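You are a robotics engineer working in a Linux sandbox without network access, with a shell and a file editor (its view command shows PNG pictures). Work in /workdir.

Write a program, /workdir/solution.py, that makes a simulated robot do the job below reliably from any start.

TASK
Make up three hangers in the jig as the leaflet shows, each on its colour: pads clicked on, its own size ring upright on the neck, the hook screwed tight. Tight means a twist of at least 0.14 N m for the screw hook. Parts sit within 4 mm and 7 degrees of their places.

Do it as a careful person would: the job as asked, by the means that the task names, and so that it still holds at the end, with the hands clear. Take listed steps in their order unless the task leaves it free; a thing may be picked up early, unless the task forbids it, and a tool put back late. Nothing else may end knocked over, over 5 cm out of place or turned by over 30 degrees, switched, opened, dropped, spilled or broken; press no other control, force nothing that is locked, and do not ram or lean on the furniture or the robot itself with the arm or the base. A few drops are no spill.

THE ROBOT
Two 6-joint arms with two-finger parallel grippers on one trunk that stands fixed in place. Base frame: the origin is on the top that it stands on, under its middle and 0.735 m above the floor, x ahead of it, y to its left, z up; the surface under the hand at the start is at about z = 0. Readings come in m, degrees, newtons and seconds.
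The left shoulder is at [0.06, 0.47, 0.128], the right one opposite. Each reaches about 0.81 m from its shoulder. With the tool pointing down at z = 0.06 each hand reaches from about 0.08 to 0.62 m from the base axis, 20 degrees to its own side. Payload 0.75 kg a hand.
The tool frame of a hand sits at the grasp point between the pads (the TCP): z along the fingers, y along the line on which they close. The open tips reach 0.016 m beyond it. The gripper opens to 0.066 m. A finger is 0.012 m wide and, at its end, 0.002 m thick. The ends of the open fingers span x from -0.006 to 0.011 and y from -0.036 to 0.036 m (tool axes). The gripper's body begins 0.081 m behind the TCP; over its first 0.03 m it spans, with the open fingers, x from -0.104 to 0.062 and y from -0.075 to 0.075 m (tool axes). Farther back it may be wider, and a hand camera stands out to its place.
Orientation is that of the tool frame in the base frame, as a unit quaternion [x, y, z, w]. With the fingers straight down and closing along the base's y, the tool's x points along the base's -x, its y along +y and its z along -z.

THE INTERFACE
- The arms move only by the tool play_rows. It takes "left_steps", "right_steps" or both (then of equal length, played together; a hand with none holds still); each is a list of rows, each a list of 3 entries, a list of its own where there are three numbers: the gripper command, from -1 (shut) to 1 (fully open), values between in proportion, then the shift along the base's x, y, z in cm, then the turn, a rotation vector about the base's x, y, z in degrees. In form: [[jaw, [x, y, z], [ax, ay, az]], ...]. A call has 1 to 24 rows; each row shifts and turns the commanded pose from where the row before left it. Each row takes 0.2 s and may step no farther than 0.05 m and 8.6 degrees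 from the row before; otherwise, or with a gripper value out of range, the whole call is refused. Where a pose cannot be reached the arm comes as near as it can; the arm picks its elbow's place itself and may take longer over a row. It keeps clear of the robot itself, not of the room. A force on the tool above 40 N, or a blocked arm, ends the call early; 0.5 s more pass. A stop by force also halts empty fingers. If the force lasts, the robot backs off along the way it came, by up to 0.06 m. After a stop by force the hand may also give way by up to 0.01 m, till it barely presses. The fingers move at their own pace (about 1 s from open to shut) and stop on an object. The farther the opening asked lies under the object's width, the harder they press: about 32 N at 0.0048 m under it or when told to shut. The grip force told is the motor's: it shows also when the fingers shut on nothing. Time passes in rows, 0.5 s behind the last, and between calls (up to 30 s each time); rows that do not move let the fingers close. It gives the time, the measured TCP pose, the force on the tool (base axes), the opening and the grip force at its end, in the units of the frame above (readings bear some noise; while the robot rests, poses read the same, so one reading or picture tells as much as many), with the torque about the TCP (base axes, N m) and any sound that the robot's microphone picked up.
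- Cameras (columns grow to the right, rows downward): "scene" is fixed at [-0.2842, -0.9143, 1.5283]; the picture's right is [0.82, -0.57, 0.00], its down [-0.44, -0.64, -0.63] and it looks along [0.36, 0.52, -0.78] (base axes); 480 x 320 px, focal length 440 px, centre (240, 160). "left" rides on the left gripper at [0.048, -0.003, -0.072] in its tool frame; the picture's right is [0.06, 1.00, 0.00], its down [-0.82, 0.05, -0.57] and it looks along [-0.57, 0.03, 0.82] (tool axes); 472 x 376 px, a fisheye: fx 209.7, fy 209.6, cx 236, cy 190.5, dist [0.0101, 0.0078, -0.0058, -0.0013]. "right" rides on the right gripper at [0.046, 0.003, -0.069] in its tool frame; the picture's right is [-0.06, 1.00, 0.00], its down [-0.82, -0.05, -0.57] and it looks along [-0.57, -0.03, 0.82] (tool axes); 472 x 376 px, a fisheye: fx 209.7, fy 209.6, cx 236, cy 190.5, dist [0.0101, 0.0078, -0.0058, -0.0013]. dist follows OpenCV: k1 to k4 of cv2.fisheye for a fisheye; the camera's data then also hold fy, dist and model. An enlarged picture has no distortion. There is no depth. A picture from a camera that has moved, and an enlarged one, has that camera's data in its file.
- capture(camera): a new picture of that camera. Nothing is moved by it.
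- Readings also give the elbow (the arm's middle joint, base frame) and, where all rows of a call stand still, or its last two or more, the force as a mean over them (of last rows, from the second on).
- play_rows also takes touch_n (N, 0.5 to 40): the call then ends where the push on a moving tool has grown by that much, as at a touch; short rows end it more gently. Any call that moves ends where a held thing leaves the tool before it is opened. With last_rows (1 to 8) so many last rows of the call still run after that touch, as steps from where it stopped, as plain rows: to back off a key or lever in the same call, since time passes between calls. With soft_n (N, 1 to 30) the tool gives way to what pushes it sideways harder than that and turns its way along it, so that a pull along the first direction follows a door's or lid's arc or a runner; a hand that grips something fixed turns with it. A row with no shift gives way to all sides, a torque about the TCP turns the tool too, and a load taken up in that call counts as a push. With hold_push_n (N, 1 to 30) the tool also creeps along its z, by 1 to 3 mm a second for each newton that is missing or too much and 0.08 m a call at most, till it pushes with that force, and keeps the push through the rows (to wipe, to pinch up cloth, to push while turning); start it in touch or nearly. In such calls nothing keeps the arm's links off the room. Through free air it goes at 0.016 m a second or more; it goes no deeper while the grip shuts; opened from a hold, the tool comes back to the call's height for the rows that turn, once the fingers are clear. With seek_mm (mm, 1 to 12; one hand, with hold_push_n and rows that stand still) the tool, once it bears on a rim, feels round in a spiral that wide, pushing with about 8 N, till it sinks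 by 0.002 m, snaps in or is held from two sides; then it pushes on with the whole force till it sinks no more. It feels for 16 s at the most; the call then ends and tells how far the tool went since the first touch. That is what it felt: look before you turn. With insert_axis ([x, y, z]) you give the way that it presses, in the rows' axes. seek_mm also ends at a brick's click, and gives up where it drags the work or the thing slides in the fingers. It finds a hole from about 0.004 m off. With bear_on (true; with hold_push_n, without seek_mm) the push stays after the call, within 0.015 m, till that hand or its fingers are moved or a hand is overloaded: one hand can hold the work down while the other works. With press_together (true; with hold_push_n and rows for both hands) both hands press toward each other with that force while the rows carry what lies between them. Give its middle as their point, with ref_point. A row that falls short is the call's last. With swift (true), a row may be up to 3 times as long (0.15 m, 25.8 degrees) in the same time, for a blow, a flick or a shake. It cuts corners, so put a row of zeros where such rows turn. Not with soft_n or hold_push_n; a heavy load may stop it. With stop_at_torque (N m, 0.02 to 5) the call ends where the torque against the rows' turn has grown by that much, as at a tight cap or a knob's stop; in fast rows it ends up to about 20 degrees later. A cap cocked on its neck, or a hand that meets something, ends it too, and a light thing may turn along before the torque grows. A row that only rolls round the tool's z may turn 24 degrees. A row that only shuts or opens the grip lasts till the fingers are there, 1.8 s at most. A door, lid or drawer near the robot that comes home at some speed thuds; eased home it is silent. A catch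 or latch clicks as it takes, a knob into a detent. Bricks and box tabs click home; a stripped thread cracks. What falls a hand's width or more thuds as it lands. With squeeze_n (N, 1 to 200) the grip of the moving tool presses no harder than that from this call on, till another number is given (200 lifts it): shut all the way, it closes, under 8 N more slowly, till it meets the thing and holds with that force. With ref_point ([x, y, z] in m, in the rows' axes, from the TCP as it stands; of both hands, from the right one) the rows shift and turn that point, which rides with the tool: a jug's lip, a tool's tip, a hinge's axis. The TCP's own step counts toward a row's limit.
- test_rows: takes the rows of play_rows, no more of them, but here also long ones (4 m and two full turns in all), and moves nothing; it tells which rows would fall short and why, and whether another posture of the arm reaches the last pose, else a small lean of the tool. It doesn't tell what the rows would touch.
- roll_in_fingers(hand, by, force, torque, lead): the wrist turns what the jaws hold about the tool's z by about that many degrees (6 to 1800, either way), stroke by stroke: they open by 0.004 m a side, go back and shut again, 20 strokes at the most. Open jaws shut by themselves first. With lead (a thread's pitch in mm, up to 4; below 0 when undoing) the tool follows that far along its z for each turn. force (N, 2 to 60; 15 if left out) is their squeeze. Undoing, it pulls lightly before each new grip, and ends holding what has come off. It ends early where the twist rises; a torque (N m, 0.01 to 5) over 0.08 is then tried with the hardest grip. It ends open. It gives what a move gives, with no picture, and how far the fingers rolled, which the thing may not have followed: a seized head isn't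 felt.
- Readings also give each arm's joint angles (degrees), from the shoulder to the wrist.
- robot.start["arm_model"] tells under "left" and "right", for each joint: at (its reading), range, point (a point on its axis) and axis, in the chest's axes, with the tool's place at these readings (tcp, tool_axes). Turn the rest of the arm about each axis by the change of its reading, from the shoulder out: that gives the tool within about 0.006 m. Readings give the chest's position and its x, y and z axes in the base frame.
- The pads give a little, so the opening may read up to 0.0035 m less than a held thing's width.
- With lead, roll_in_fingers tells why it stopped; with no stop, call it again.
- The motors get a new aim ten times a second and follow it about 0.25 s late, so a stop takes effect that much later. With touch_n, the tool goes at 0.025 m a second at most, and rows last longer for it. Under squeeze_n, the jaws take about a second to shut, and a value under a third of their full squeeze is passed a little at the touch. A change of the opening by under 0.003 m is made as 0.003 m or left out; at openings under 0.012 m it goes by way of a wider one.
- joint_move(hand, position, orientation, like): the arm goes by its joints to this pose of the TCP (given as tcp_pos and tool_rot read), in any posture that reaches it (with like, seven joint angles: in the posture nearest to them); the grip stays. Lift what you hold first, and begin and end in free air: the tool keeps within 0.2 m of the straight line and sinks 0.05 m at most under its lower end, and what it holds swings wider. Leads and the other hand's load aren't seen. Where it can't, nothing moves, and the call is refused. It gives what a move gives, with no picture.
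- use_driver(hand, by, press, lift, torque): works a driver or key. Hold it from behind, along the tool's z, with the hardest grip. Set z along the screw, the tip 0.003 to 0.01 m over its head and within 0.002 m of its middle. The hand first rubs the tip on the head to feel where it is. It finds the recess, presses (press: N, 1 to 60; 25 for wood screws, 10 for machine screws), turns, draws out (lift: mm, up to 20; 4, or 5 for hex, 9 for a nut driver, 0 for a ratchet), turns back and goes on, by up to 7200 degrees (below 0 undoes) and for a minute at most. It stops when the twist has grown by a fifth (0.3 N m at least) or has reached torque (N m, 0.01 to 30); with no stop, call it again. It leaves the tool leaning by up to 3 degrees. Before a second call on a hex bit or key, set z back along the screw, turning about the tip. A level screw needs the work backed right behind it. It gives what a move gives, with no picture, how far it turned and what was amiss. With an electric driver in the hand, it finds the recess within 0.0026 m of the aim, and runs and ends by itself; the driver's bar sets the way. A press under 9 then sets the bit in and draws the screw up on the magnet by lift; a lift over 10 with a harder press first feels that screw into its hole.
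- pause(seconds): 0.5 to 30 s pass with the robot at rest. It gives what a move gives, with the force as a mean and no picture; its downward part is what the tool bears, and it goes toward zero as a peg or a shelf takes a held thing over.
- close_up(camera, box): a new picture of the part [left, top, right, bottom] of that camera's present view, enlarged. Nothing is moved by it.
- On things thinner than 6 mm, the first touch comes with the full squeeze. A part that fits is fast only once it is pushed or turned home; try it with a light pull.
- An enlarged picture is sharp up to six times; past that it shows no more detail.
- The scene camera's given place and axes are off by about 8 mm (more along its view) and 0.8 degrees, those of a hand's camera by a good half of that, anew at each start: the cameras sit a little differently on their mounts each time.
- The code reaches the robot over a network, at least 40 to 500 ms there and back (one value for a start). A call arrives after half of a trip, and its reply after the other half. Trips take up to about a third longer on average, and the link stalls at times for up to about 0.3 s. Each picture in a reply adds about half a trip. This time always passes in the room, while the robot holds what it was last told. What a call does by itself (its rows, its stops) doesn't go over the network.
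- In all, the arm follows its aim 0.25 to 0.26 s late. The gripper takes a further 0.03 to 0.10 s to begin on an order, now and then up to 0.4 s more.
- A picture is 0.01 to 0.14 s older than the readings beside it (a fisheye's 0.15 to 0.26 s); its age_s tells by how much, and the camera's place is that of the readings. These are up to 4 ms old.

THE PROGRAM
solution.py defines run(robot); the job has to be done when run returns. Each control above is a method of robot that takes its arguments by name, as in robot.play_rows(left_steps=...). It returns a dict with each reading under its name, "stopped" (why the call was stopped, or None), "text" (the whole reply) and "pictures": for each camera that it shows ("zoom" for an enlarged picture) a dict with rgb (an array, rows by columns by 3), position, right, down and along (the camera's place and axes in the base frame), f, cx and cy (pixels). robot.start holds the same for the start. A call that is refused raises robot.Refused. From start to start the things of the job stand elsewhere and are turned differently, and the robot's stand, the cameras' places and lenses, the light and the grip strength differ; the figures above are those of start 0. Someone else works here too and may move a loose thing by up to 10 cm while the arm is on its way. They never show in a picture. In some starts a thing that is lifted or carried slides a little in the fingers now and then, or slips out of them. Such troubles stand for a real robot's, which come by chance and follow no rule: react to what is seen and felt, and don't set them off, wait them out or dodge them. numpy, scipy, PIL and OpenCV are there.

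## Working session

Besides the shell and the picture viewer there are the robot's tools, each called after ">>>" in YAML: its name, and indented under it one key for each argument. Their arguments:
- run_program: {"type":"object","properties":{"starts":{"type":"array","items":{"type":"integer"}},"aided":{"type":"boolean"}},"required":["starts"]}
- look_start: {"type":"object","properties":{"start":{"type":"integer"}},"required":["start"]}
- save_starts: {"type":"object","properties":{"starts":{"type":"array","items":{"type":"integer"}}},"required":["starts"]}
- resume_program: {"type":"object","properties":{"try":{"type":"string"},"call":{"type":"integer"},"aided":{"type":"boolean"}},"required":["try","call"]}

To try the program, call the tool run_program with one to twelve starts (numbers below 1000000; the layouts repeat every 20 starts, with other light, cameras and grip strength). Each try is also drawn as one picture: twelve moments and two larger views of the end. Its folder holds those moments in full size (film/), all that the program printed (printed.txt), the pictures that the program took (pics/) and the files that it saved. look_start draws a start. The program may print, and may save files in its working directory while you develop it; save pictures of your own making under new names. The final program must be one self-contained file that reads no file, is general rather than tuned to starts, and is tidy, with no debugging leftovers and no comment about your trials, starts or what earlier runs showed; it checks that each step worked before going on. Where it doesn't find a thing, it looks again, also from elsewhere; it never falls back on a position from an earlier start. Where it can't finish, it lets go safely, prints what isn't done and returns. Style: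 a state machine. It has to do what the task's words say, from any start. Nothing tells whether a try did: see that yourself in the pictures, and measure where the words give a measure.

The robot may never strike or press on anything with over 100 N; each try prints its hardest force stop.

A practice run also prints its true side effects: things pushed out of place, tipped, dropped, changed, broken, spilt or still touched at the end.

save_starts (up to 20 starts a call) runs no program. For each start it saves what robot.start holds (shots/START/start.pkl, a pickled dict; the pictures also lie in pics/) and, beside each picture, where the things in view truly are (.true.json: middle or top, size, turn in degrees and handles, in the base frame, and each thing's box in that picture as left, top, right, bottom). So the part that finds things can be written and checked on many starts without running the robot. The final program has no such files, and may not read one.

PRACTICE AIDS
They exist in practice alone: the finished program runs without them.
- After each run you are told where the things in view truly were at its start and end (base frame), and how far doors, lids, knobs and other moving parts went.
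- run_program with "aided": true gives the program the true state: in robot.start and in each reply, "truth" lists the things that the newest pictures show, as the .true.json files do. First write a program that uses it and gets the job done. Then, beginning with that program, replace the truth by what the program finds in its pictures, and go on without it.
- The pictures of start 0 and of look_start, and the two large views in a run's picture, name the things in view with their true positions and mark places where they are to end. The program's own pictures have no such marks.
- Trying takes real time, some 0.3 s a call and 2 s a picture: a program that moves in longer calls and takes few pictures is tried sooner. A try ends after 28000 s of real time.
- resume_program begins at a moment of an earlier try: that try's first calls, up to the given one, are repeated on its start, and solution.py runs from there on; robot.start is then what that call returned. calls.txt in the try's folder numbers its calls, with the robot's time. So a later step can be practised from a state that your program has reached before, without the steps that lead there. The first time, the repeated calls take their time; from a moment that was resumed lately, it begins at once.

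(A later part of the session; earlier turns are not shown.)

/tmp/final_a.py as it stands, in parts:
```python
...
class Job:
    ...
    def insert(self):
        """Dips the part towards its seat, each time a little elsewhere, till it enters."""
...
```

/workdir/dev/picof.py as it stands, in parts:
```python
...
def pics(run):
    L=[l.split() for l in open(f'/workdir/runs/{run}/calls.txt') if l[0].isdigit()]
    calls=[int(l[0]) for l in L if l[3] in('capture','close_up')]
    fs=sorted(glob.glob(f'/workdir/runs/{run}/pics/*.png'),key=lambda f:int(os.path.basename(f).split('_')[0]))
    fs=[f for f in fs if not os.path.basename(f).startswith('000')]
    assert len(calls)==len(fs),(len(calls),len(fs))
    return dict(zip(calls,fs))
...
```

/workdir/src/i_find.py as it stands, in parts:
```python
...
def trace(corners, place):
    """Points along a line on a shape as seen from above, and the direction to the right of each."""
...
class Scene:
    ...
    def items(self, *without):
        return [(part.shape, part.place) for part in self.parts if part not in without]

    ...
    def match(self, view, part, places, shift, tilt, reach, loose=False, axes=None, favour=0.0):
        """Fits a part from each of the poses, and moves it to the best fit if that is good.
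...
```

```bash
cd /workdir; n=$(grep -n "HOOK start_thread hook of the yellow" runs/095_start129/trace.txt | head -1 | cut -d: -f1); sed -n "$((n-40)),$((n+70))p" runs/095_start129/trace.txt | cut -c1-200; cat dev/tile.py; cat dev/picof.py
```

```text
1087 t1691 approach
    bearings False 0.0
    bearings False 0.0
    v221 hook ok 0.65/302 at [-216.9  -87.8    7.1] tilt 96 moved 9.3/9
1097 t1710 choose
  > hook of the yellow hanger left cost 9.0 rest [-11.9 219.5  23.9] [ 32 120 102] from [-217.  -88.    7.] lean 2 cpu 3
1097 t1710 approach
    v222 hook ok 0.63/277 at [-216.5  -87.7    7.6] tilt 97 moved 0.8/2
1102 t1722 choose
  > hook of the yellow hanger left cost 9.1 rest [-11.9 219.5  23.9] [ 32 120 102] from [-217.  -88.    8.] lean 9 cpu 3
1102 t1722 approach
    v223 hook ok 0.60/286 at [-216.8  -88.1    7.5] tilt 96 moved 0.7/4
1107 t1729 grasp
    v224 hook ok 0.85/269 at [-216.4  -88.3   43.1] tilt 97 moved 0.5/3
1113 t1737 carry
1116 t1744 put_down
    v225 hook ok 0.91/270 at [ -0.3 238.6  50.2] tilt 99 moved 0.5/1
1121 t1750 choose
  > hook of the yellow hanger left cost 4.5 final from [  0. 240.  20.] lean 44 cpu 0
1121 t1750 approach
    v226 hook ok 0.77/304 at [  0.2 239.6  17.9] tilt 97 moved 3.1/2
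1127 t1760 grasp
    v227 hook ok 0.88/185 at [  1.  239.7  51. ] tilt 93 moved 2.5/4
1133 t1768 carry
1136 t1774 insert
    v228 hook ok 0.47/186 at [-81.2   3.1 175.8] tilt 4 moved 3.3/3
    v229 hook ok 0.51/187 at [-81.4   3.1 175.8] tilt 4 moved 3.5/4
    v230 follow 0.92 [-79.4   1.5  31. ] lean 0.0
    peck [0.8 0.1 6. ] [-1.3, -0.4, 6.6] 0.0183
    v231 hook NO 0.37/174 at [-78.4   1.7 149.4] tilt 2 moved 0.5/3
    v232 hook ok 0.60/138 at [-77.3   1.6 143.2] tilt 14 moved 8.9/14
    peck [ 7.9 -0.1  0.7] [-1.3, -0.4, 6.6] 0.0183
    v233 hook NO 0.25/165 at [-79.7   1.5 167.6] tilt 13 moved 1.1/1
    v234 hook ok 0.46/150 at [-81.3   1.4 163.5] tilt 25 moved 3.3/12
    v235 follow 0.09 [-79.4   1.5  31. ] lean 0.0
    peck [-1.2 -0.1  2. ] [-1.3, -0.8, 1.9] 0.0183
    v236 hook ok 0.40/149 at [-80.1   1.4 147.4] tilt 7 moved 3.4/7
    v237 hook ok 0.47/139 at [-89.5   2.  147.1] tilt 19 moved 3.5/20
    peck [-3.6 -0.1  4.3] [-1.3, -0.8, 1.9] 0.0183
1148 t1787 start_thread
  HOOK start_thread hook of the yellow hanger yaw 0.2 h 4.3
    shift [-80.    1.9 126.2] [-0.1, -1.2, 0.5]
    swivel 13 left [2.6, -6.1, -1.2] 0.0183
1150 t1790 leave
  HOOK leave hook of the yellow hanger yaw -12.1 h -9.7
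1152 t1793 check
    v238 follow 0.18 [-79.4   1.5  31. ] lean 0.0
    v239 hook NO 0.39/278 at [-81.8   3.  149.1] tilt 3 moved 3.5/70
    v240 follow 0.21 [-79.4   1.5  31. ] lean 0.0
    v241 hook NO 0.24/216 at [-79.3   3.  149.7] tilt 3 moved 2.6/99
    v242 follow 0.17 [-79.4   1.5  31. ] lean 0.0
    v243 hook NO 0.04/284 at [-79.5  -0.4 151.4] tilt 2 moved 3.4/2
    v244 follow 0.17 [-79.4   1.5  31. ] lean 0.0
    v245 hook NO 0.13/302 at [-79.4 -11.9 142.1] tilt 22 moved 6.9/23
    v246 follow 0.24 [-79.4   1.5  31. ] lean 0.0
    v247 hook NO 0.00/297 at [-79.8   0.6 149.6] tilt 1 moved 1.7/4
  TROUBLE the hook of the yellow hanger is not where it was put
check: the hook of the yellow hanger is not where it was put
1182 t1834 recover
1183 t1837 survey
    v248 follow 0.29 [-79.4   1.5  31. ] lean 0.0
    v249 hook NO 0.12/180 at [-82.3 -12.  145.2] tilt 23 moved 6.3/174
    v250 hook NO 0.16/235 at [-146.4  -91.7   18.1] tilt 96 moved 7.6/12
    v251 hook NO 0.11/247 at [-146.2  -90.3   18.1] tilt 96 moved 7.0/11
    v252 hook NO 0.06/306 at [-118.6  -78.2   31.5] tilt 113 moved 3.1/15
    v253 hook NO 0.11/288 at [-143.5  -85.7   23.2] tilt 84 moved 2.6/26
    v254 hook NO 0.06/304 at [-127.   -82.9   21.5] tilt 88 moved 2.5/32
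    v255 hook NO 0.11/271 at [-143.6  -84.5   21.9] tilt 87 moved 5.7/34
    v256 hook NO 0.05/319 at [-124.2  -79.9   18.2] tilt 96 moved 17.3/26
    v257 hook NO 0.10/331 at [-118.3  -81.2   31.5] tilt 113 moved 1.9/16
    v258 hook NO 0.09/278 at [-144.   -87.8   18.1] tilt 96 moved 9.8/12
    v259 hook NO 0.01/301 at [-140.3  -77.9   19.8] tilt 92 moved 6.0/25
    v260 hook NO 0.07/269 at [-122.9  -78.9   29.8] tilt 111 moved 5.4/19
    v261 hook NO 0.03/283 at [-118.2  -79.3   31.5] tilt 114 moved 7.4/22
    v262 hook NO 0.02/301 at [-139.3  -77.5   20.9] tilt 89 moved 3.8/32
    v263 hook NO 0.06/275 at [-143.3  -81.    21.9] tilt 87 moved 3.7/36
    v264 hook NO 0.13/219 at [-119.2  -76.4   22.2] tilt 86 moved 18.4/19
    v265 hook NO 0.09/240 at [-118.8  -78.8   31.4] tilt 108 moved 2.4/4
    v266 hook NO 0.06/275 at [-143.7  -79.6   21.8] tilt 87 moved 3.7/38
    v267 hook NO 0.05/277 at [-143.4  -81.9   21.4] tilt 88 moved 3.2/33
    v268 hook NO 0.05/241 at [-120.9  -79.5   31.2] tilt 109 moved 2.6/7
    v269 hook NO 0.07/282 at [-142.9  -72.9   21.3] tilt 88 moved 1.5/35
    v270 hook NO 0.05/181 at [ 113.7 -233.    47.5] tilt 8 moved 14.6/77
    v271 hook NO 0.06/293 at [-143.4  -87.6   18.1] tilt 96 moved 4.6/24
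    v272 hook NO 0.05/295 at [-142.9  -87.3   18.2] tilt 96 moved 3.6/5
    v273 hook NO 0.06/292 at [-142.6  -87.2   18.1] tilt 97 moved 3.3/23
    v274 hook NO 0.05/306 at [-124.9  -90.9   18.4] tilt 96 moved 18.4/21
    v275 hook NO 0.04/289 at [-142.6  -87.1   18.1] tilt 97 moved 4.1/18
    v276 hook NO 0.05/258 at [-115.4  -84.5   32.8] tilt 111 moved 2.7/7
    v277 hook NO 0.04/223 at [-141.9  -81.3   18.1] tilt 96 moved 1.6/21
    v278 hook NO 0.05/269 at [-126.8  -78.    18.2] tilt 96 moved 2.6/23
    v279 hook NO 0.07/215 at [-144.2  -83.2   18.5] tilt 96 moved 0.9/17
    v280 hook NO 0.05/236 at [-109.   -89.3   32. ] tilt 113 moved 7.8/13
    v281 hook NO 0.05/263 at [-126.8  -77.    21.2] tilt 89 moved 4.5/8
    v282 hook NO 0.07/206 at [-143.5  -78.3   21.9] tilt 87 moved 2.2/13
    v283 hook NO 0.05/268 at [-114.5 -121.1   32.6] tilt 111 moved 5.1/12
1534 t2287 choose
1534 t2287 review
    v284 follow 0.38 [-79.4   1.5  31. ] lean 0.0
    v285 follow 0.33 [-79.4   1.5  31. ] lean 0.0
    v286 follow 0.17 [-79.4   1.5  31. ] lean 0.0
    v287 follow 0.16 [-79.4   1.5  31. ] lean 0.0
  TROUBLE the yellow hanger is not in the jig
review: the yellow hanger is not in the jig
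1558 t2328 recover
1559 t2330 survey
    v288 hook NO 0.05/302 at [-123.9  -82.2   18.1] tilt 97 moved 18.8/31
    v289 hook NO 0.09/294 at [-145.2  -88.3   18.6] tilt 96 moved 3.3/9
    v290 hook NO 0.09/289 at [-144.2  -87.1   18.1] tilt 96 moved 5.7/5
    v291 hook NO 0.10/313 at [-118.1  -78.4   33.1] tilt 110 moved 4.7/3
    v292 hook NO 0.14/285 at [-143.9  -84.9   21.9] tilt 87 moved 6.8/33
import sys,cv2,numpy as np
def tile(files,out,cols=3,rot=False,scale=1.0,label=True):
    ims=[]
    for f in files:
        im=cv2.imread(f) if isinstance(f,str) else f
        if rot: im=im[::-1,::-1].copy()
        if scale!=1: im=cv2.resize(im,None,fx=scale,fy=scale,interpolation=cv2.INTER_CUBIC if scale>1 else cv2.INTER_AREA)
        if label and isinstance(f,str): cv2.putText(im,f.split('/')[-1][:-4],(4,14),0,0.5,(0,255,0),1)
        ims.append(im)
    h=max(i.shape[0] for i in ims); w=max(i.shape[1] for i in ims)
    cols=min(cols,len(ims)); rows=-(-len(ims)//cols)
    o=np.zeros((rows*h,cols*w,3),np.uint8)
    for k,i in enumerate(ims): o[k//cols*h:k//cols*h+i.shape[0],k%cols*w:k%cols*w+i.shape[1]]=i
    cv2.imwrite(out,o)
if __name__=='__main__':
    import argparse
    a=argparse.ArgumentParser(); a.add_argument('files',nargs='+'); a.add_argument('-o',default='/workdir/view/t.png'); a.add_argument('-c',type=int,default=3); a.add_argument('-r',action='store_true'); a.add_argument('-s',type=float,default=1)
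    a=a.parse_args(); tile(a.files,a.o,a.c,a.r,a.s)
import glob,os,sys
def pics(run):
    L=[l.split() for l in open(f'/workdir/runs/{run}/calls.txt') if l[0].isdigit()]
    calls=[int(l[0]) for l in L if l[3] in('capture','close_up')]
    fs=sorted(glob.glob(f'/workdir/runs/{run}/pics/*.png'),key=lambda f:int(os.path.basename(f).split('_')[0]))
    fs=[f for f in fs if not os.path.basename(f).startswith('000')]
    assert len(calls)==len(fs),(len(calls),len(fs))
    return dict(zip(calls,fs))
if __name__=='__main__':
    p=pics(sys.argv[1]); print(*[p[int(c)] for c in sys.argv[2:]])
```

```bash
cd /workdir; d=runs/095_start129/v; python3 dev/tile.py $d/170_* $d/171_* $d/173_* $d/174_* $d/176_* $d/177_* $d/228_* $d/230_* $d/231_* $d/232_* $d/234_* $d/235_* -c 4; python3 -c "
import cv2; print(cv2.imread('/workdir/view/t.png').shape)"
```

```text
(1416, 1888, 3)
```

View /workdir/view/t.png

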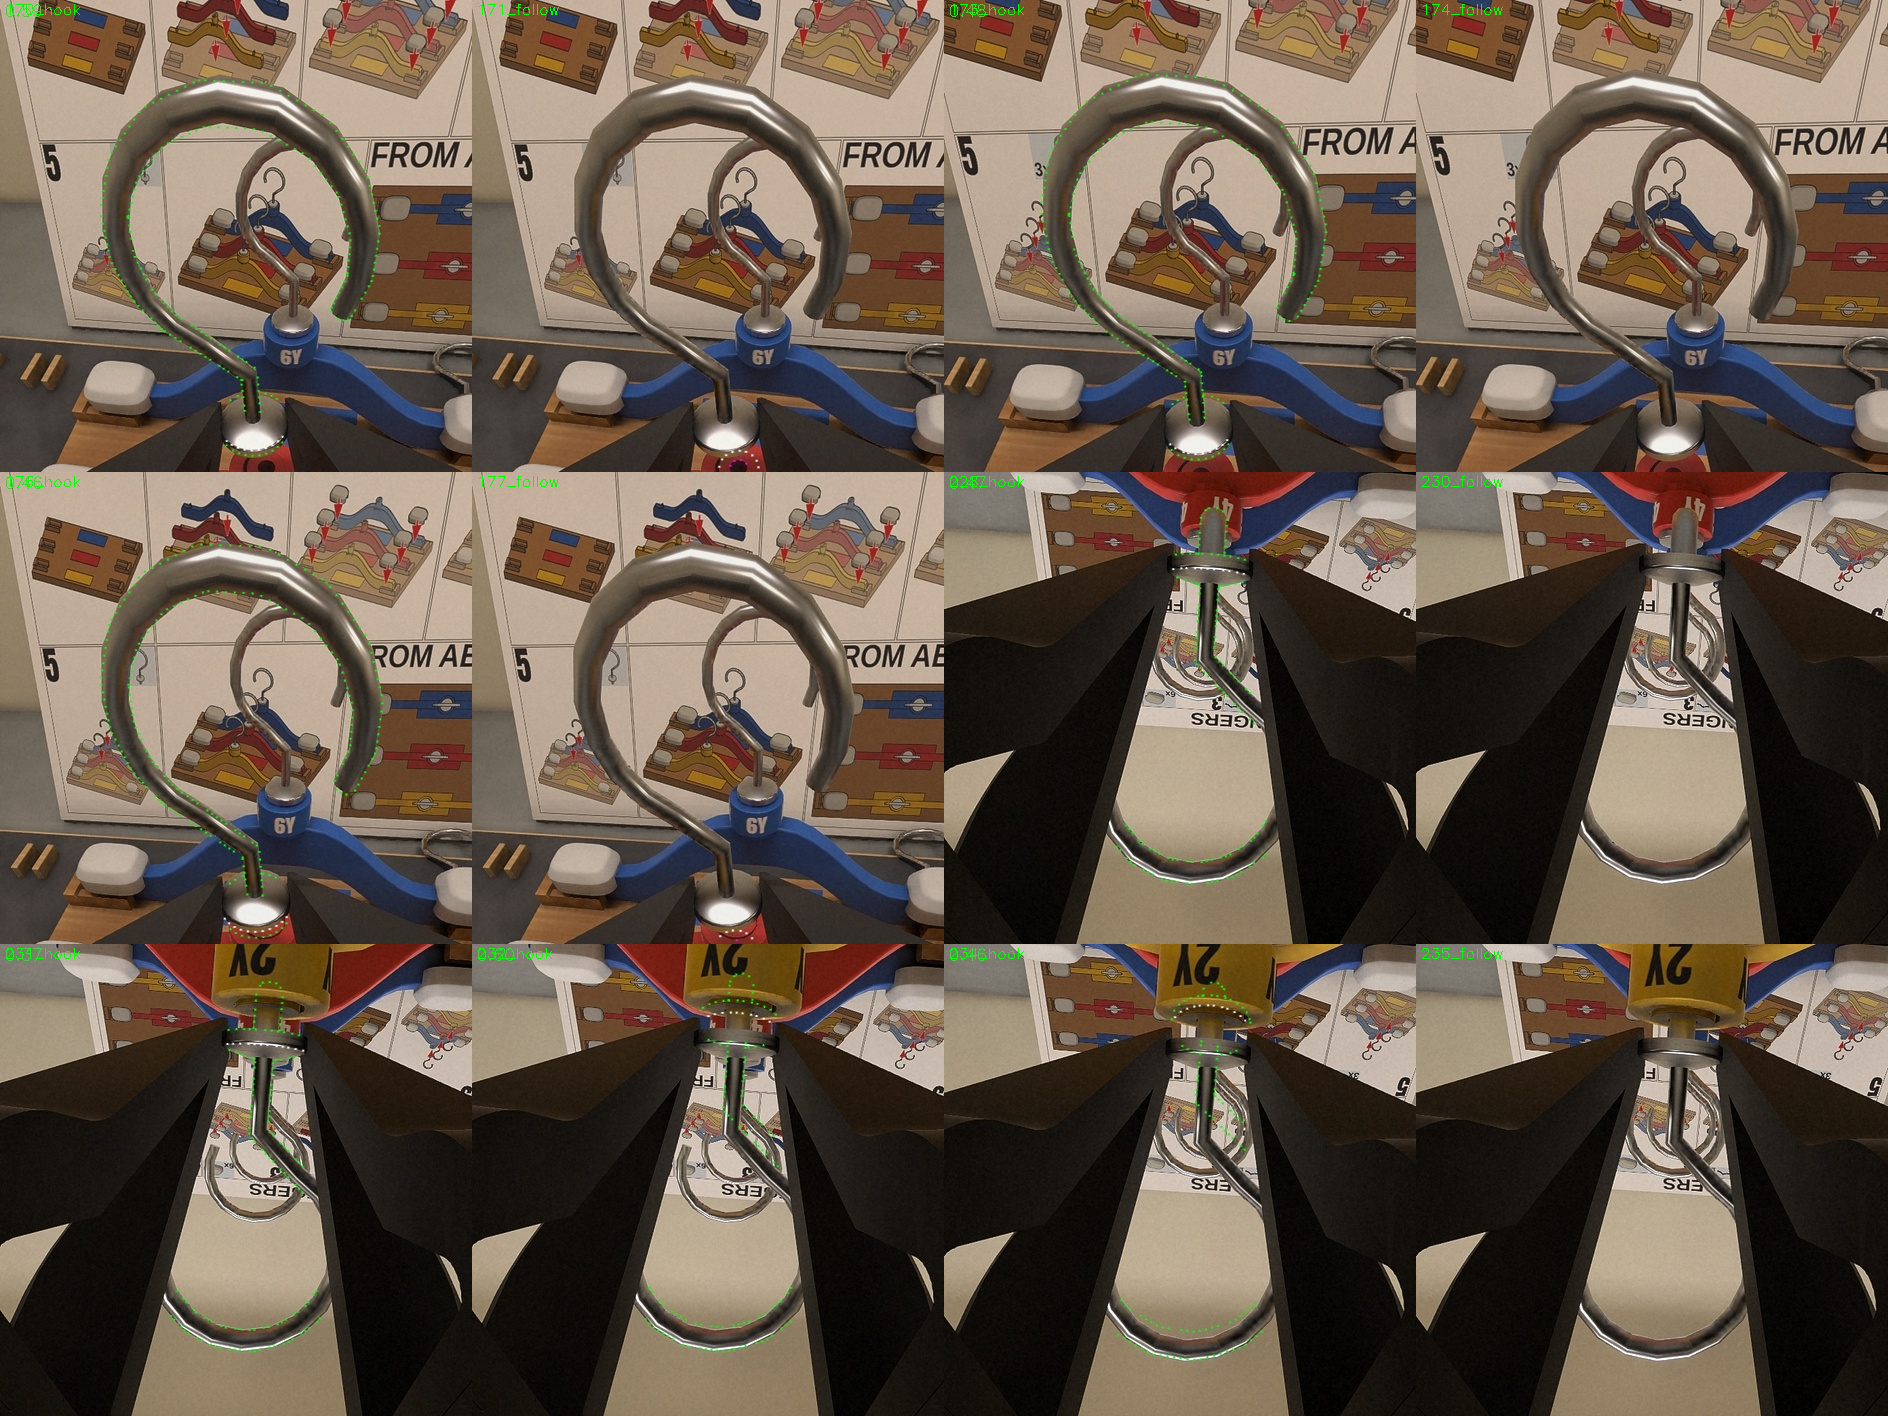

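```bash
cd /workdir; cat > dev/pecks.py <<'E'
"""Hook dips in which the hand got low enough, and what the look then made of it."""
import sys,glob,re
for f in sorted(sum((glob.glob(f'/workdir/runs/{b}_start*/trace.txt') for b in sys.argv[1:]),[])):
    L=open(f).read().splitlines(); hook=False
    for i,l in enumerate(L):
        if l.startswith('  > '): hook='hook' in l
        if hook and l.startswith('    peck'):
            v=[float(x) for x in re.findall(r'-?\d+\.?\d*',l)]
            j=i+1
            while j<len(L) and re.match(r'    v\d+ hook',L[j]): j+=1
            if j>i+1 and j<len(L) and L[j].startswith('    peck') and v[2]<9.6 and not any('follow' in x for x in L[i:j]):
                w=[float(x) for x in re.findall(r'-?\d+\.?\d*',L[j])]
                k=j+1; nxt=L[k].split()[-1] if L[k][0].isdigit() else 'AGAIN'
                fol=next((x.split()[2] for x in L[k:k+4] if ' follow ' in x),'') if nxt=='AGAIN' else ''
                looks=' ; '.join(' '.join(x.split()[0:1]+x.split()[2:4]+x.split()[-4:]) for x in L[i+1:j])
                if nxt=='AGAIN' or j>i+2 and abs(w[0]-v[0])>2 or abs(v[2]-6)>1.2: print(f.split('/')[3],v[:3],'f',v[5],'->',w[:3],nxt,fol,'|',looks)
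E
ls runs | cut -c1-3 | sort | uniq -c | awk '$1>3{printf "%s(%s) ",$2,$1}'; echo; python3 dev/pecks.py 08? 09? | cut -c1-230
```

```text
008(6) 010(4) 022(4) 030(10) 031(4) 033(8) 036(10) 042(10) 048(10) 054(12) 056(10) 078(10) 091(12) 094(12) 095(12) 
087_start98 [1.6, 0.9, 6.5] f 6.1 -> [2.3, 0.5, 6.4] AGAIN 0.87 | v109 ok 0.63/178 tilt 2 moved 0.8/2
087_start98 [0.4, 0.1, 5.9] f 4.9 -> [0.6, 0.0, 6.0] AGAIN 0.85 | v128 ok 0.43/249 tilt 1 moved 0.3/1 ; v129 ok 0.47/249 tilt 2 moved 2.2/2
087_start98 [-0.2, -0.1, 5.7] f 5.5 -> [1.0, 0.1, 5.2] AGAIN 0.85 | v140 ok 0.60/156 tilt 2 moved 1.4/2
094_start112 [0.1, 0.6, 8.1] f 4.8 -> [0.2, 0.4, 8.3] start_thread  | v152 ok 0.41/218 tilt 1 moved 0.3/2 ; v153 ok 0.42/221 tilt 3 moved 1.6/6
094_start112 [0.8, 0.5, 9.1] f 6.9 -> [1.1, 0.5, 9.1] leave  | v302 ok 0.49/250 tilt 1 moved 0.2/1 ; v303 ok 0.50/249 tilt 1 moved 0.3/0
094_start129 [-1.4, 1.2, 1.7] f 1.6 -> [-1.6, 1.3, 1.9] leave  | v199 ok 0.55/253 tilt 0 moved 0.2/1 ; v200 ok 0.49/252 tilt 0 moved 0.3/1
094_start98 [2.0, -0.9, 7.5] f 0.7 -> [3.4, -0.4, 7.5] start_thread  | v188 ok 0.40/245 tilt 3 moved 1.6/3 ; v189 ok 0.53/244 tilt 3 moved 3.6/6
095_start110 [-0.1, -1.0, 6.1] f 5.1 -> [-0.2, -1.2, 5.9] AGAIN 0.84 | v165 NO 0.16/248 tilt 2 moved 3.3/3 ; v166 ok 0.60/249 tilt 17 moved 0.3/17
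095_start129 [-1.9, 0.9, 4.5] f 4.3 -> [-2.6, 1.0, 4.3] start_thread  | v184 ok 0.54/252 tilt 6 moved 0.7/1 ; v185 ok 0.42/252 tilt 6 moved 0.8/1
095_start129 [0.8, 0.1, 6.0] f 6.6 -> [7.9, -0.1, 0.7] AGAIN 0.09 | v231 NO 0.37/174 tilt 2 moved 0.5/3 ; v232 ok 0.60/138 tilt 14 moved 8.9/14
095_start129 [-1.2, -0.1, 2.0] f 1.9 -> [-3.6, -0.1, 4.3] start_thread  | v236 ok 0.40/149 tilt 7 moved 3.4/7 ; v237 ok 0.47/139 tilt 19 moved 3.5/20
095_start137 [2.5, 0.5, 8.2] f 5.4 -> [2.9, 0.6, 8.0] start_thread  | v281 ok 0.61/235 tilt 1 moved 0.4/1
095_start137 [0.5, 0.1, 7.3] f 1.8 -> [0.5, 0.1, 7.3] start_thread  | v297 NO 0.35/185 tilt 2 moved 1.8/3 ; v298 ok 0.47/150 tilt 16 moved 8.0/16
```

```bash
cd /workdir; python3 dev/pecks.py 04? 05? 06? 07? | cut -c1-200 | head -70; cat > dev/dip2.py <<'E'
import sys,glob,re,collections
H=[]
for f in sorted(sum((glob.glob(f'/workdir/runs/{b}_start*/trace.txt') for b in sys.argv[1:]),[])):
    L=open(f).read().splitlines(); hook=False
    for i,l in enumerate(L):
        if l.startswith('  > '): hook='hook' in l
        if hook and l.startswith('    peck') and any('follow' in x for x in L[i-2:i]):
            v=[float(x) for x in re.findall(r'-?\d+\.?\d*',l)]; H.append(round(v[2]*2)/2)
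print(sorted(collections.Counter(H).items()))
E
python3 dev/dip2.py 094 095;  python3 dev/dip2.py 054 056
```

```text
042_start60 [-0.5, -0.7, 4.7] f 4.9 -> [0.2, -0.6, 6.0] check  | v209 ok 0.46/249 tilt 1 moved 1.4/2 ; v210 ok 0.42/249 tilt 1 moved 1.3/2
042_start67 [1.3, 0.1, 7.8] f 4.7 -> [1.3, 0.1, 7.8] check  | v184 NO 0.18/237 tilt 3 moved 2.9/5 ; v185 NO 0.27/229 tilt 3 moved 2.3/5
042_start67 [1.2, -0.7, 4.8] f 3.9 -> [1.2, -0.7, 5.0] check  | v245 ok 0.53/234 tilt 1 moved 0.2/1 ; v246 ok 0.49/234 tilt 1 moved 0.2/1
046_start67 [3.0, 1.0, 6.9] f 5.0 -> [3.2, 0.6, 5.7] AGAIN  | v46 ok 0.54/229 tilt 0 moved 1.2/1 ; v47 ok 0.42/229 tilt 0 moved 1.2/1
048_start74 [0.8, 0.5, 7.3] f 5.6 -> [1.2, 1.0, 7.4] check  | v153 ok 0.45/243 tilt 1 moved 0.6/1 ; v154 ok 0.43/242 tilt 1 moved 0.6/1
048_start85 [0.7, 0.3, 9.2] f 6.2 -> [0.4, 0.3, 9.1] check  | v142 ok 0.45/228 tilt 0 moved 0.4/1 ; v143 NO 0.33/228 tilt 0 moved 0.4/1
048_start89 [1.8, -0.4, 7.4] f 7.0 -> [1.7, -0.4, 7.2] check  | v215 ok 0.57/237 tilt 1 moved 0.2/0 ; v216 ok 0.54/236 tilt 1 moved 0.3/1
054_start81 [1.6, -0.0, 7.6] f 5.1 -> [2.0, 0.2, 7.6] check  | v152 ok 0.69/200 tilt 1 moved 0.5/1
054_start82 [1.9, 0.5, 7.5] f 8.8 -> [1.8, 0.3, 7.6] check  | v173 ok 0.59/256 tilt 1 moved 0.2/0 ; v174 ok 0.56/256 tilt 1 moved 0.3/0
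054_start87 [1.0, 0.1, 7.6] f 5.8 -> [1.0, 0.0, 7.6] check  | v177 ok 0.45/227 tilt 0 moved 0.1/1 ; v178 NO 0.38/226 tilt 0 moved 0.1/1
[(1.5, 1), (2.0, 1), (4.5, 1), (5.0, 4), (5.5, 30), (6.0, 34), (6.5, 9), (7.0, 2), (7.5, 2), (8.0, 2), (9.0, 1), (10.0, 6), (10.5, 8), (11.0, 25), (11.5, 65), (12.0, 99), (12.5, 41), (13.0, 15), (13.5, 2), (14.0, 1), (14.5, 1), (15.0, 1), (15.5, 2), (16.0, 3), (16.5, 8), (17.0, 6), (17.5, 5)]
[(5.0, 1), (5.5, 14), (6.0, 12), (6.5, 4), (7.0, 2), (7.5, 3), (10.0, 1), (10.5, 2), (11.0, 9), (11.5, 39), (12.0, 62), (12.5, 17)]
```

```bash
cd /workdir; n=$(grep -n "HOOK screw hook of the blue" runs/095_start137/trace.txt | head -1 | cut -d: -f1); sed -n "$((n+18)),$((n+190))p" runs/095_start137/trace.txt | grep -v twist | cut -c1-130 | awk 'NR<45 || NR>100'
```

```text
757 t1224 choose
757 t1224 check
    v143 follow 0.93 [80.7 -0.4 31. ] lean 0.0
    v144 hook ok 0.42/281 at [ 80.1  -0.5 143.5] tilt 0 moved 0.7/13
759 t1224 choose
  > hook of the red hanger right cost 7.6 final from [  43. -238.   18.] lean 33 cpu 0
759 t1224 approach
    v145 hook ok 0.59/273 at [  43.2 -237.1   18.4] tilt 97 moved 0.9/4
767 t1240 grasp
    v146 hook NO 0.10/214 at [  49.8 -235.7   51.4] tilt 97 moved 1.4/1
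    v147 hook ok 0.74/221 at [  48.8 -237.9   52.6] tilt 94 moved 1.2/11
773 t1250 carry
777 t1260 insert
    v148 hook ok 0.58/210 at [  0.6   2.5 173.7] tilt 1 moved 0.1/3
    v149 hook ok 0.49/210 at [  0.7   2.6 173.7] tilt 1 moved 0.1/3
    v150 follow 0.47 [ 0.4  1.2 31. ] lean 0.0
    peck [ 1.5  0.6 11.8] [-2.2, -8.6, 7.9] 0.0182
    v151 hook ok 0.54/213 at [  0.8   1.2 179.3] tilt 1 moved 0.1/0
    v152 hook ok 0.51/214 at [  0.8   1.2 179.3] tilt 1 moved 0.1/0
    v153 follow 0.59 [ 0.   0.6 31. ] lean 0.0
    peck [ 1.7  0.6 11.3] [0.9, 5.5, 7.9] 0.0182
    v154 hook ok 0.57/213 at [ -2.   -0.3 175.2] tilt 1 moved 0.2/1
    v155 hook ok 0.49/213 at [ -2.   -0.3 175.2] tilt 1 moved 0.2/1
    v156 follow 0.53 [ 0.1  0.4 31. ] lean 0.1
    peck [ 1.5 -0.2 12. ] [-0.8, -5.3, 7.6] 0.0182
    v157 hook ok 0.57/213 at [  0.4   0.7 176.9] tilt 1 moved 0.1/1
    v158 hook ok 0.52/212 at [  0.5   0.7 177. ] tilt 1 moved 0.2/1
    v159 follow 0.46 [ 0.1  0.4 31. ] lean 0.1
    peck [ 2.7  1.4 11.1] [1.8, 8.4, 10.6] 0.0182
    v160 hook ok 0.55/213 at [  0.3   1.  175. ] tilt 1 moved 0.2/1
    v161 hook ok 0.51/212 at [  0.3   1.1 175. ] tilt 1 moved 0.3/0
    v162 follow 0.68 [-0.2  1.2 31. ] lean 0.2
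    peck [ 0.1  0.4 11.6] [0.9, 5.3, 8.8] 0.0182
    v163 hook ok 0.59/213 at [ -2.5   2.3 179.4] tilt 0 moved 0.2/0
    v164 follow 0.45 [-0.2  1.2 31. ] lean 0.2
    peck [ 3.4 -0.8 11.7] [-0.3, 4.1, 8.5] 0.0182
    v165 hook ok 0.54/213 at [ -0.7   0.9 180. ] tilt 1 moved 0.1/0
    v166 hook ok 0.51/214 at [ -0.7   1.  179.9] tilt 1 moved 0.1/0
    v167 follow 0.54 [-0.1  1.1 31. ] lean 0.0
    peck [ 2.   0.8 11.5] [-1.4, -7.4, 5.6] 0.0182
    v168 hook ok 0.57/213 at [ -0.9   0.5 175.6] tilt 0 moved 0.2/0
    v169 hook ok 0.51/212 at [ -0.9   0.5 175.6] tilt 0 moved 0.2/0
    v170 follow 0.52 [ 0.   0.9 31. ] lean 0.0
    peck [ 0.5 -1.3 11.5] [-0.3, 2.5, 7.3] 0.0182
    v213 follow 0.58 [ 0.1  1.  31. ] lean 0.1
    peck [ 0.3  2.6 12.4] [2.2, 8.6, 11.8] 0.0182
    v214 hook ok 0.50/214 at [ -1.9  -0.1 177.6] tilt 0 moved 0.2/0
    v215 hook ok 0.52/212 at [ -1.9  -0.1 177.6] tilt 0 moved 0.2/0
    v216 follow 0.53 [-0.2  1.1 31. ] lean 0.1
    peck [ 1.6 -0.3 11.4] [2.1, 10.0, 10.9] 0.0182
  TROUBLE the hook does not enter
insert: the hook does not enter
921 t1440 recover
921 t1440 unload
921 t1440 carry
925 t1450 put_down
    v217 hook ok 0.73/217 at [ -62.7 -230.    49.7] tilt 100 moved 0.3/3
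930 t1456 choose
930 t1456 review
    v218 follow 0.80 [ 0.1  1.1 31. ] lean 0.0
935 t1463 choose
  > hook of the red hanger right cost 6.2 final from [ -60. -230.   20.] lean 35 cpu 0
935 t1463 approach
    v219 hook ok 0.57/275 at [ -60.7 -228.9   18. ] tilt 97 moved 3.2/2
940 t1469 grasp
    v220 hook NO 0.25/224 at [ -52.2 -228.2   54.1] tilt 92 moved 1.1/7
    v221 hook ok 0.73/220 at [ -53.4 -230.2   52.7] tilt 97 moved 1.7/5
946 t1478 carry
950 t1488 insert
    v222 hook ok 0.61/229 at [ -0.1   1.7 175.1] tilt 0 moved 0.2/1
    v223 follow 0.66 [-0.5  0.9 31. ] lean 0.1
    peck [ 0.8  0.6 10.1] [0.2, 0.6, 6.4] 0.0182
    v224 hook ok 0.61/228 at [ -1.1   0.4 177.6] tilt 0 moved 0.1/0
    v225 follow 0.62 [-0.4  1.1 31. ] lean 0.1
    peck [ 0.4  0.5 10. ] [-0.8, 2.2, 5.9] 0.0182
    v226 hook ok 0.62/227 at [ -1.    0.5 174.2] tilt 0 moved 0.1/1
    v227 follow 0.63 [-0.6  1.4 31. ] lean 0.1
    peck [ 0.8 -0.3 11.4] [-0.7, -3.3, 7.1] 0.0182
    v228 hook ok 0.66/229 at [ -1.6   1.2 175.8] tilt 0 moved 0.2/0
    v229 follow 0.61 [-0.4  1.4 31. ] lean 0.1
    peck [ 1.7  1.9 11.6] [-0.1, -1.9, 7.3] 0.0182
    v230 hook ok 0.61/228 at [ -0.8   0.6 174.2] tilt 1 moved 0.1/1
    v231 follow 0.55 [-0.3  1.2 31. ] lean 0.0
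    peck [ 0.2  0.7 11.4] [-1.2, 0.6, 7.0] 0.0182
    v232 hook ok 0.66/227 at [ -2.8   1.8 175.3] tilt 0 moved 0.1/0
    v233 follow 0.58 [-0.4  1.2 31. ] lean 0.0
    peck [ 1.6  0.6 11.6] [-0.5, -1.3, 7.3] 0.0182
    v234 hook ok 0.65/228 at [ -1.   -0.6 174.9] tilt 0 moved 0.2/0
    v235 follow 0.60 [-0.5  1.3 31. ] lean 0.1
    peck [ 0.6  1.2 11.2] [0.2, 1.9, 7.9] 0.0182
    v236 hook ok 0.62/228 at [ -3.9   0.9 174.6] tilt 0 moved 0.1/1
    v237 follow 0.57 [-0.3  1.1 31. ] lean 0.1
    peck [ 1.2 -0.6 11.2] [-0.4, 1.7, 7.1] 0.0182
    v238 hook ok 0.63/228 at [ -0.8   0.5 174.8] tilt 1 moved 0.1/0
    v239 follow 0.56 [ 0.3  1.2 31. ] lean 0.3
    peck [ 3.4  0.6 10. ] [-0.7, -3.5, 7.0] 0.0182
    v240 hook ok 0.60/225 at [  2.9   0.2 174.5] tilt 0 moved 0.3/1
    v241 follow 0.65 [-0.6  1.3 31. ] lean 0.0
    peck [-1.   0.4 11.2] [-2.0, -5.9, 7.5] 0.0182
    v242 hook ok 0.62/225 at [ -2.8   1.2 176.1] tilt 1 moved 0.3/0
    v243 follow 0.59 [-0.2  1.2 31. ] lean 0.1
    peck [ 1.7 -0.5 11.4] [0.2, 3.8, 9.0] 0.0182
    v244 hook ok 0.66/228 at [ -1.3  -0.1 173.8] tilt 0 moved 0.1/0
    v245 follow 0.52 [-0.1  1.3 31. ] lean 0.1
    peck [ 1.2  2.6 11.5] [0.0, 3.8, 7.8] 0.0182
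    v246 hook ok 0.63/228 at [ -0.2   0.9 175.3] tilt 0 moved 0.2/0
    v247 follow 0.68 [-0.3  1.2 31. ] lean 0.1
    peck [-1.  -0.1 11. ] [1.1, 1.6, 8.9] 0.0182
    v248 hook ok 0.63/227 at [ -2.5   2.6 174.5] tilt 1 moved 0.2/1
    v249 follow 0.59 [-0.3  1.1 31. ] lean 0.1
    peck [ 2.6  0.5 10.1] [-0.3, 0.6, 7.0] 0.0182
    v250 hook ok 0.62/226 at [  0.5   0.1 176.3] tilt 0 moved 0.3/1
    v251 follow 0.61 [-0.5  1.1 31. ] lean 0.0
    peck [ 0.3  2.1 11.4] [-0.5, -2.6, 6.9] 0.0182
    v252 hook ok 0.60/225 at [ -2.9   1.8 177.9] tilt 0 moved 0.4/1
    v253 follow 0.61 [-0.3  1.4 31. ] lean 0.0
    peck [ 0.  -0.8 11.4] [-1.0, 0.8, 8.2] 0.0182
```

```bash
cd /workdir; n=$(grep -n "HOOK start_thread hook of the red" runs/095_start137/trace.txt | head -1 | cut -d: -f1); sed -n "$((n-30)),$((n+10))p" runs/095_start137/trace.txt | cut -c1-130; python3 - <<'E'
import sys; sys.path.insert(0,'/workdir/dev')
from picof import pics
p=pics('095_start137')
print([(c,f.split('/')[-1]) for c,f in p.items() if 772<c<800])
E
sed -n 775,800p runs/095_start137/calls.txt | cut -c1-150
```

```text
  TROUBLE the hook does not enter
insert: the hook does not enter
1094 t1663 recover
1094 t1663 unload
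1094 t1663 carry
1098 t1674 put_down
    v270 hook ok 0.84/226 at [   9.2 -348.4   49.5] tilt 99 moved 0.3/1
1103 t1681 choose
1103 t1681 review
    v271 follow 0.81 [ 0.2  1.4 31. ] lean 0.0
1108 t1688 choose
  > hook of the red hanger right cost 9.1 final from [  10. -350.   20.] lean 35 cpu 2
1108 t1688 approach
    v272 hook ok 0.61/274 at [  10.5 -349.1   18.1] tilt 97 moved 3.2/3
1113 t1697 grasp
    v273 hook NO 0.38/226 at [  17.9 -351.2   54.5] tilt 90 moved 0.9/7
    v274 hook ok 0.87/224 at [  16.7 -352.8   52.9] tilt 97 moved 1.6/4
1119 t1706 carry
1123 t1717 insert
    v275 hook ok 0.54/236 at [ -1.    4.4 175.8] tilt 2 moved 0.6/2
    v276 hook ok 0.48/235 at [ -1.    4.4 175.8] tilt 2 moved 0.7/2
    v277 follow 0.76 [-0.5  1.3 31. ] lean 0.1
    peck [-0.2  0.5 11.1] [-0.5, -2.3, 7.6] 0.0182
    v278 hook ok 0.59/237 at [ -2.    2.3 174.6] tilt 1 moved 0.1/1
    v279 hook ok 0.52/237 at [ -2.    2.3 174.6] tilt 1 moved 0.1/1
    v280 follow 0.63 [-0.1  1.2 31. ] lean 0.1
    peck [2.5 0.5 8.2] [-0.9, -0.9, 5.4] 0.0182
    v281 hook ok 0.61/235 at [  2.4   1.8 151.2] tilt 1 moved 0.4/1
    peck [2.9 0.6 8. ] [-0.9, -0.9, 5.4] 0.0182
1134 t1729 start_thread
  HOOK start_thread hook of the red hanger yaw 0.3 h 8.0
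    shift [ -2.6  -0.9 133.6] [-1.1, 0.7, 7.5]
1135 t1731 leave
  HOOK leave hook of the red hanger yaw 0.3 h 7.9
1137 t1734 check
    v282 follow 0.82 [ 0.1  0.3 31. ] lean 0.0
    v283 hook ok 0.57/257 at [ -1.2   1.2 148.9] tilt 1 moved 1.4/59
1139 t1734 screw
  HOOK screw hook of the red hanger yaw -58.6 red hanger z75.0 y90.0 t1 | screw hook z156.0 y32.0 t1
    v284 follow 0.85 [ 1.1  0.9 31. ] lean 0.0
    twist -85>103 False 0.0048
[(773, '834_zoom.png'), (778, '839_right.png'), (779, '840_zoom.png'), (784, '845_right.png'), (785, '846_zoom.png'), (790, '851_right.png'), (791, '852_zoom.png'), (796, '857_right.png'), (797, '858_zoom.png')]
775 1257.5 s play_rows
776 1259.3 s play_rows
777 1260.3 s joint_move
778 1260.7 s capture
779 1261.1 s close_up
780 1263.0 s play_rows
781 1265.0 s play_rows
782 1266.6 s play_rows
783 1267.6 s joint_move
784 1267.9 s capture
785 1268.3 s close_up
786 1270.1 s play_rows
787 1272.1 s play_rows
788 1273.7 s play_rows
789 1274.8 s joint_move
790 1275.0 s capture
791 1275.5 s close_up
792 1277.4 s play_rows
793 1279.4 s play_rows
794 1281.1 s play_rows
795 1282.0 s joint_move
796 1282.4 s capture
797 1282.9 s close_up
798 1284.7 s play_rows
799 1286.8 s play_rows
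800 1288.4 s play_rows
```

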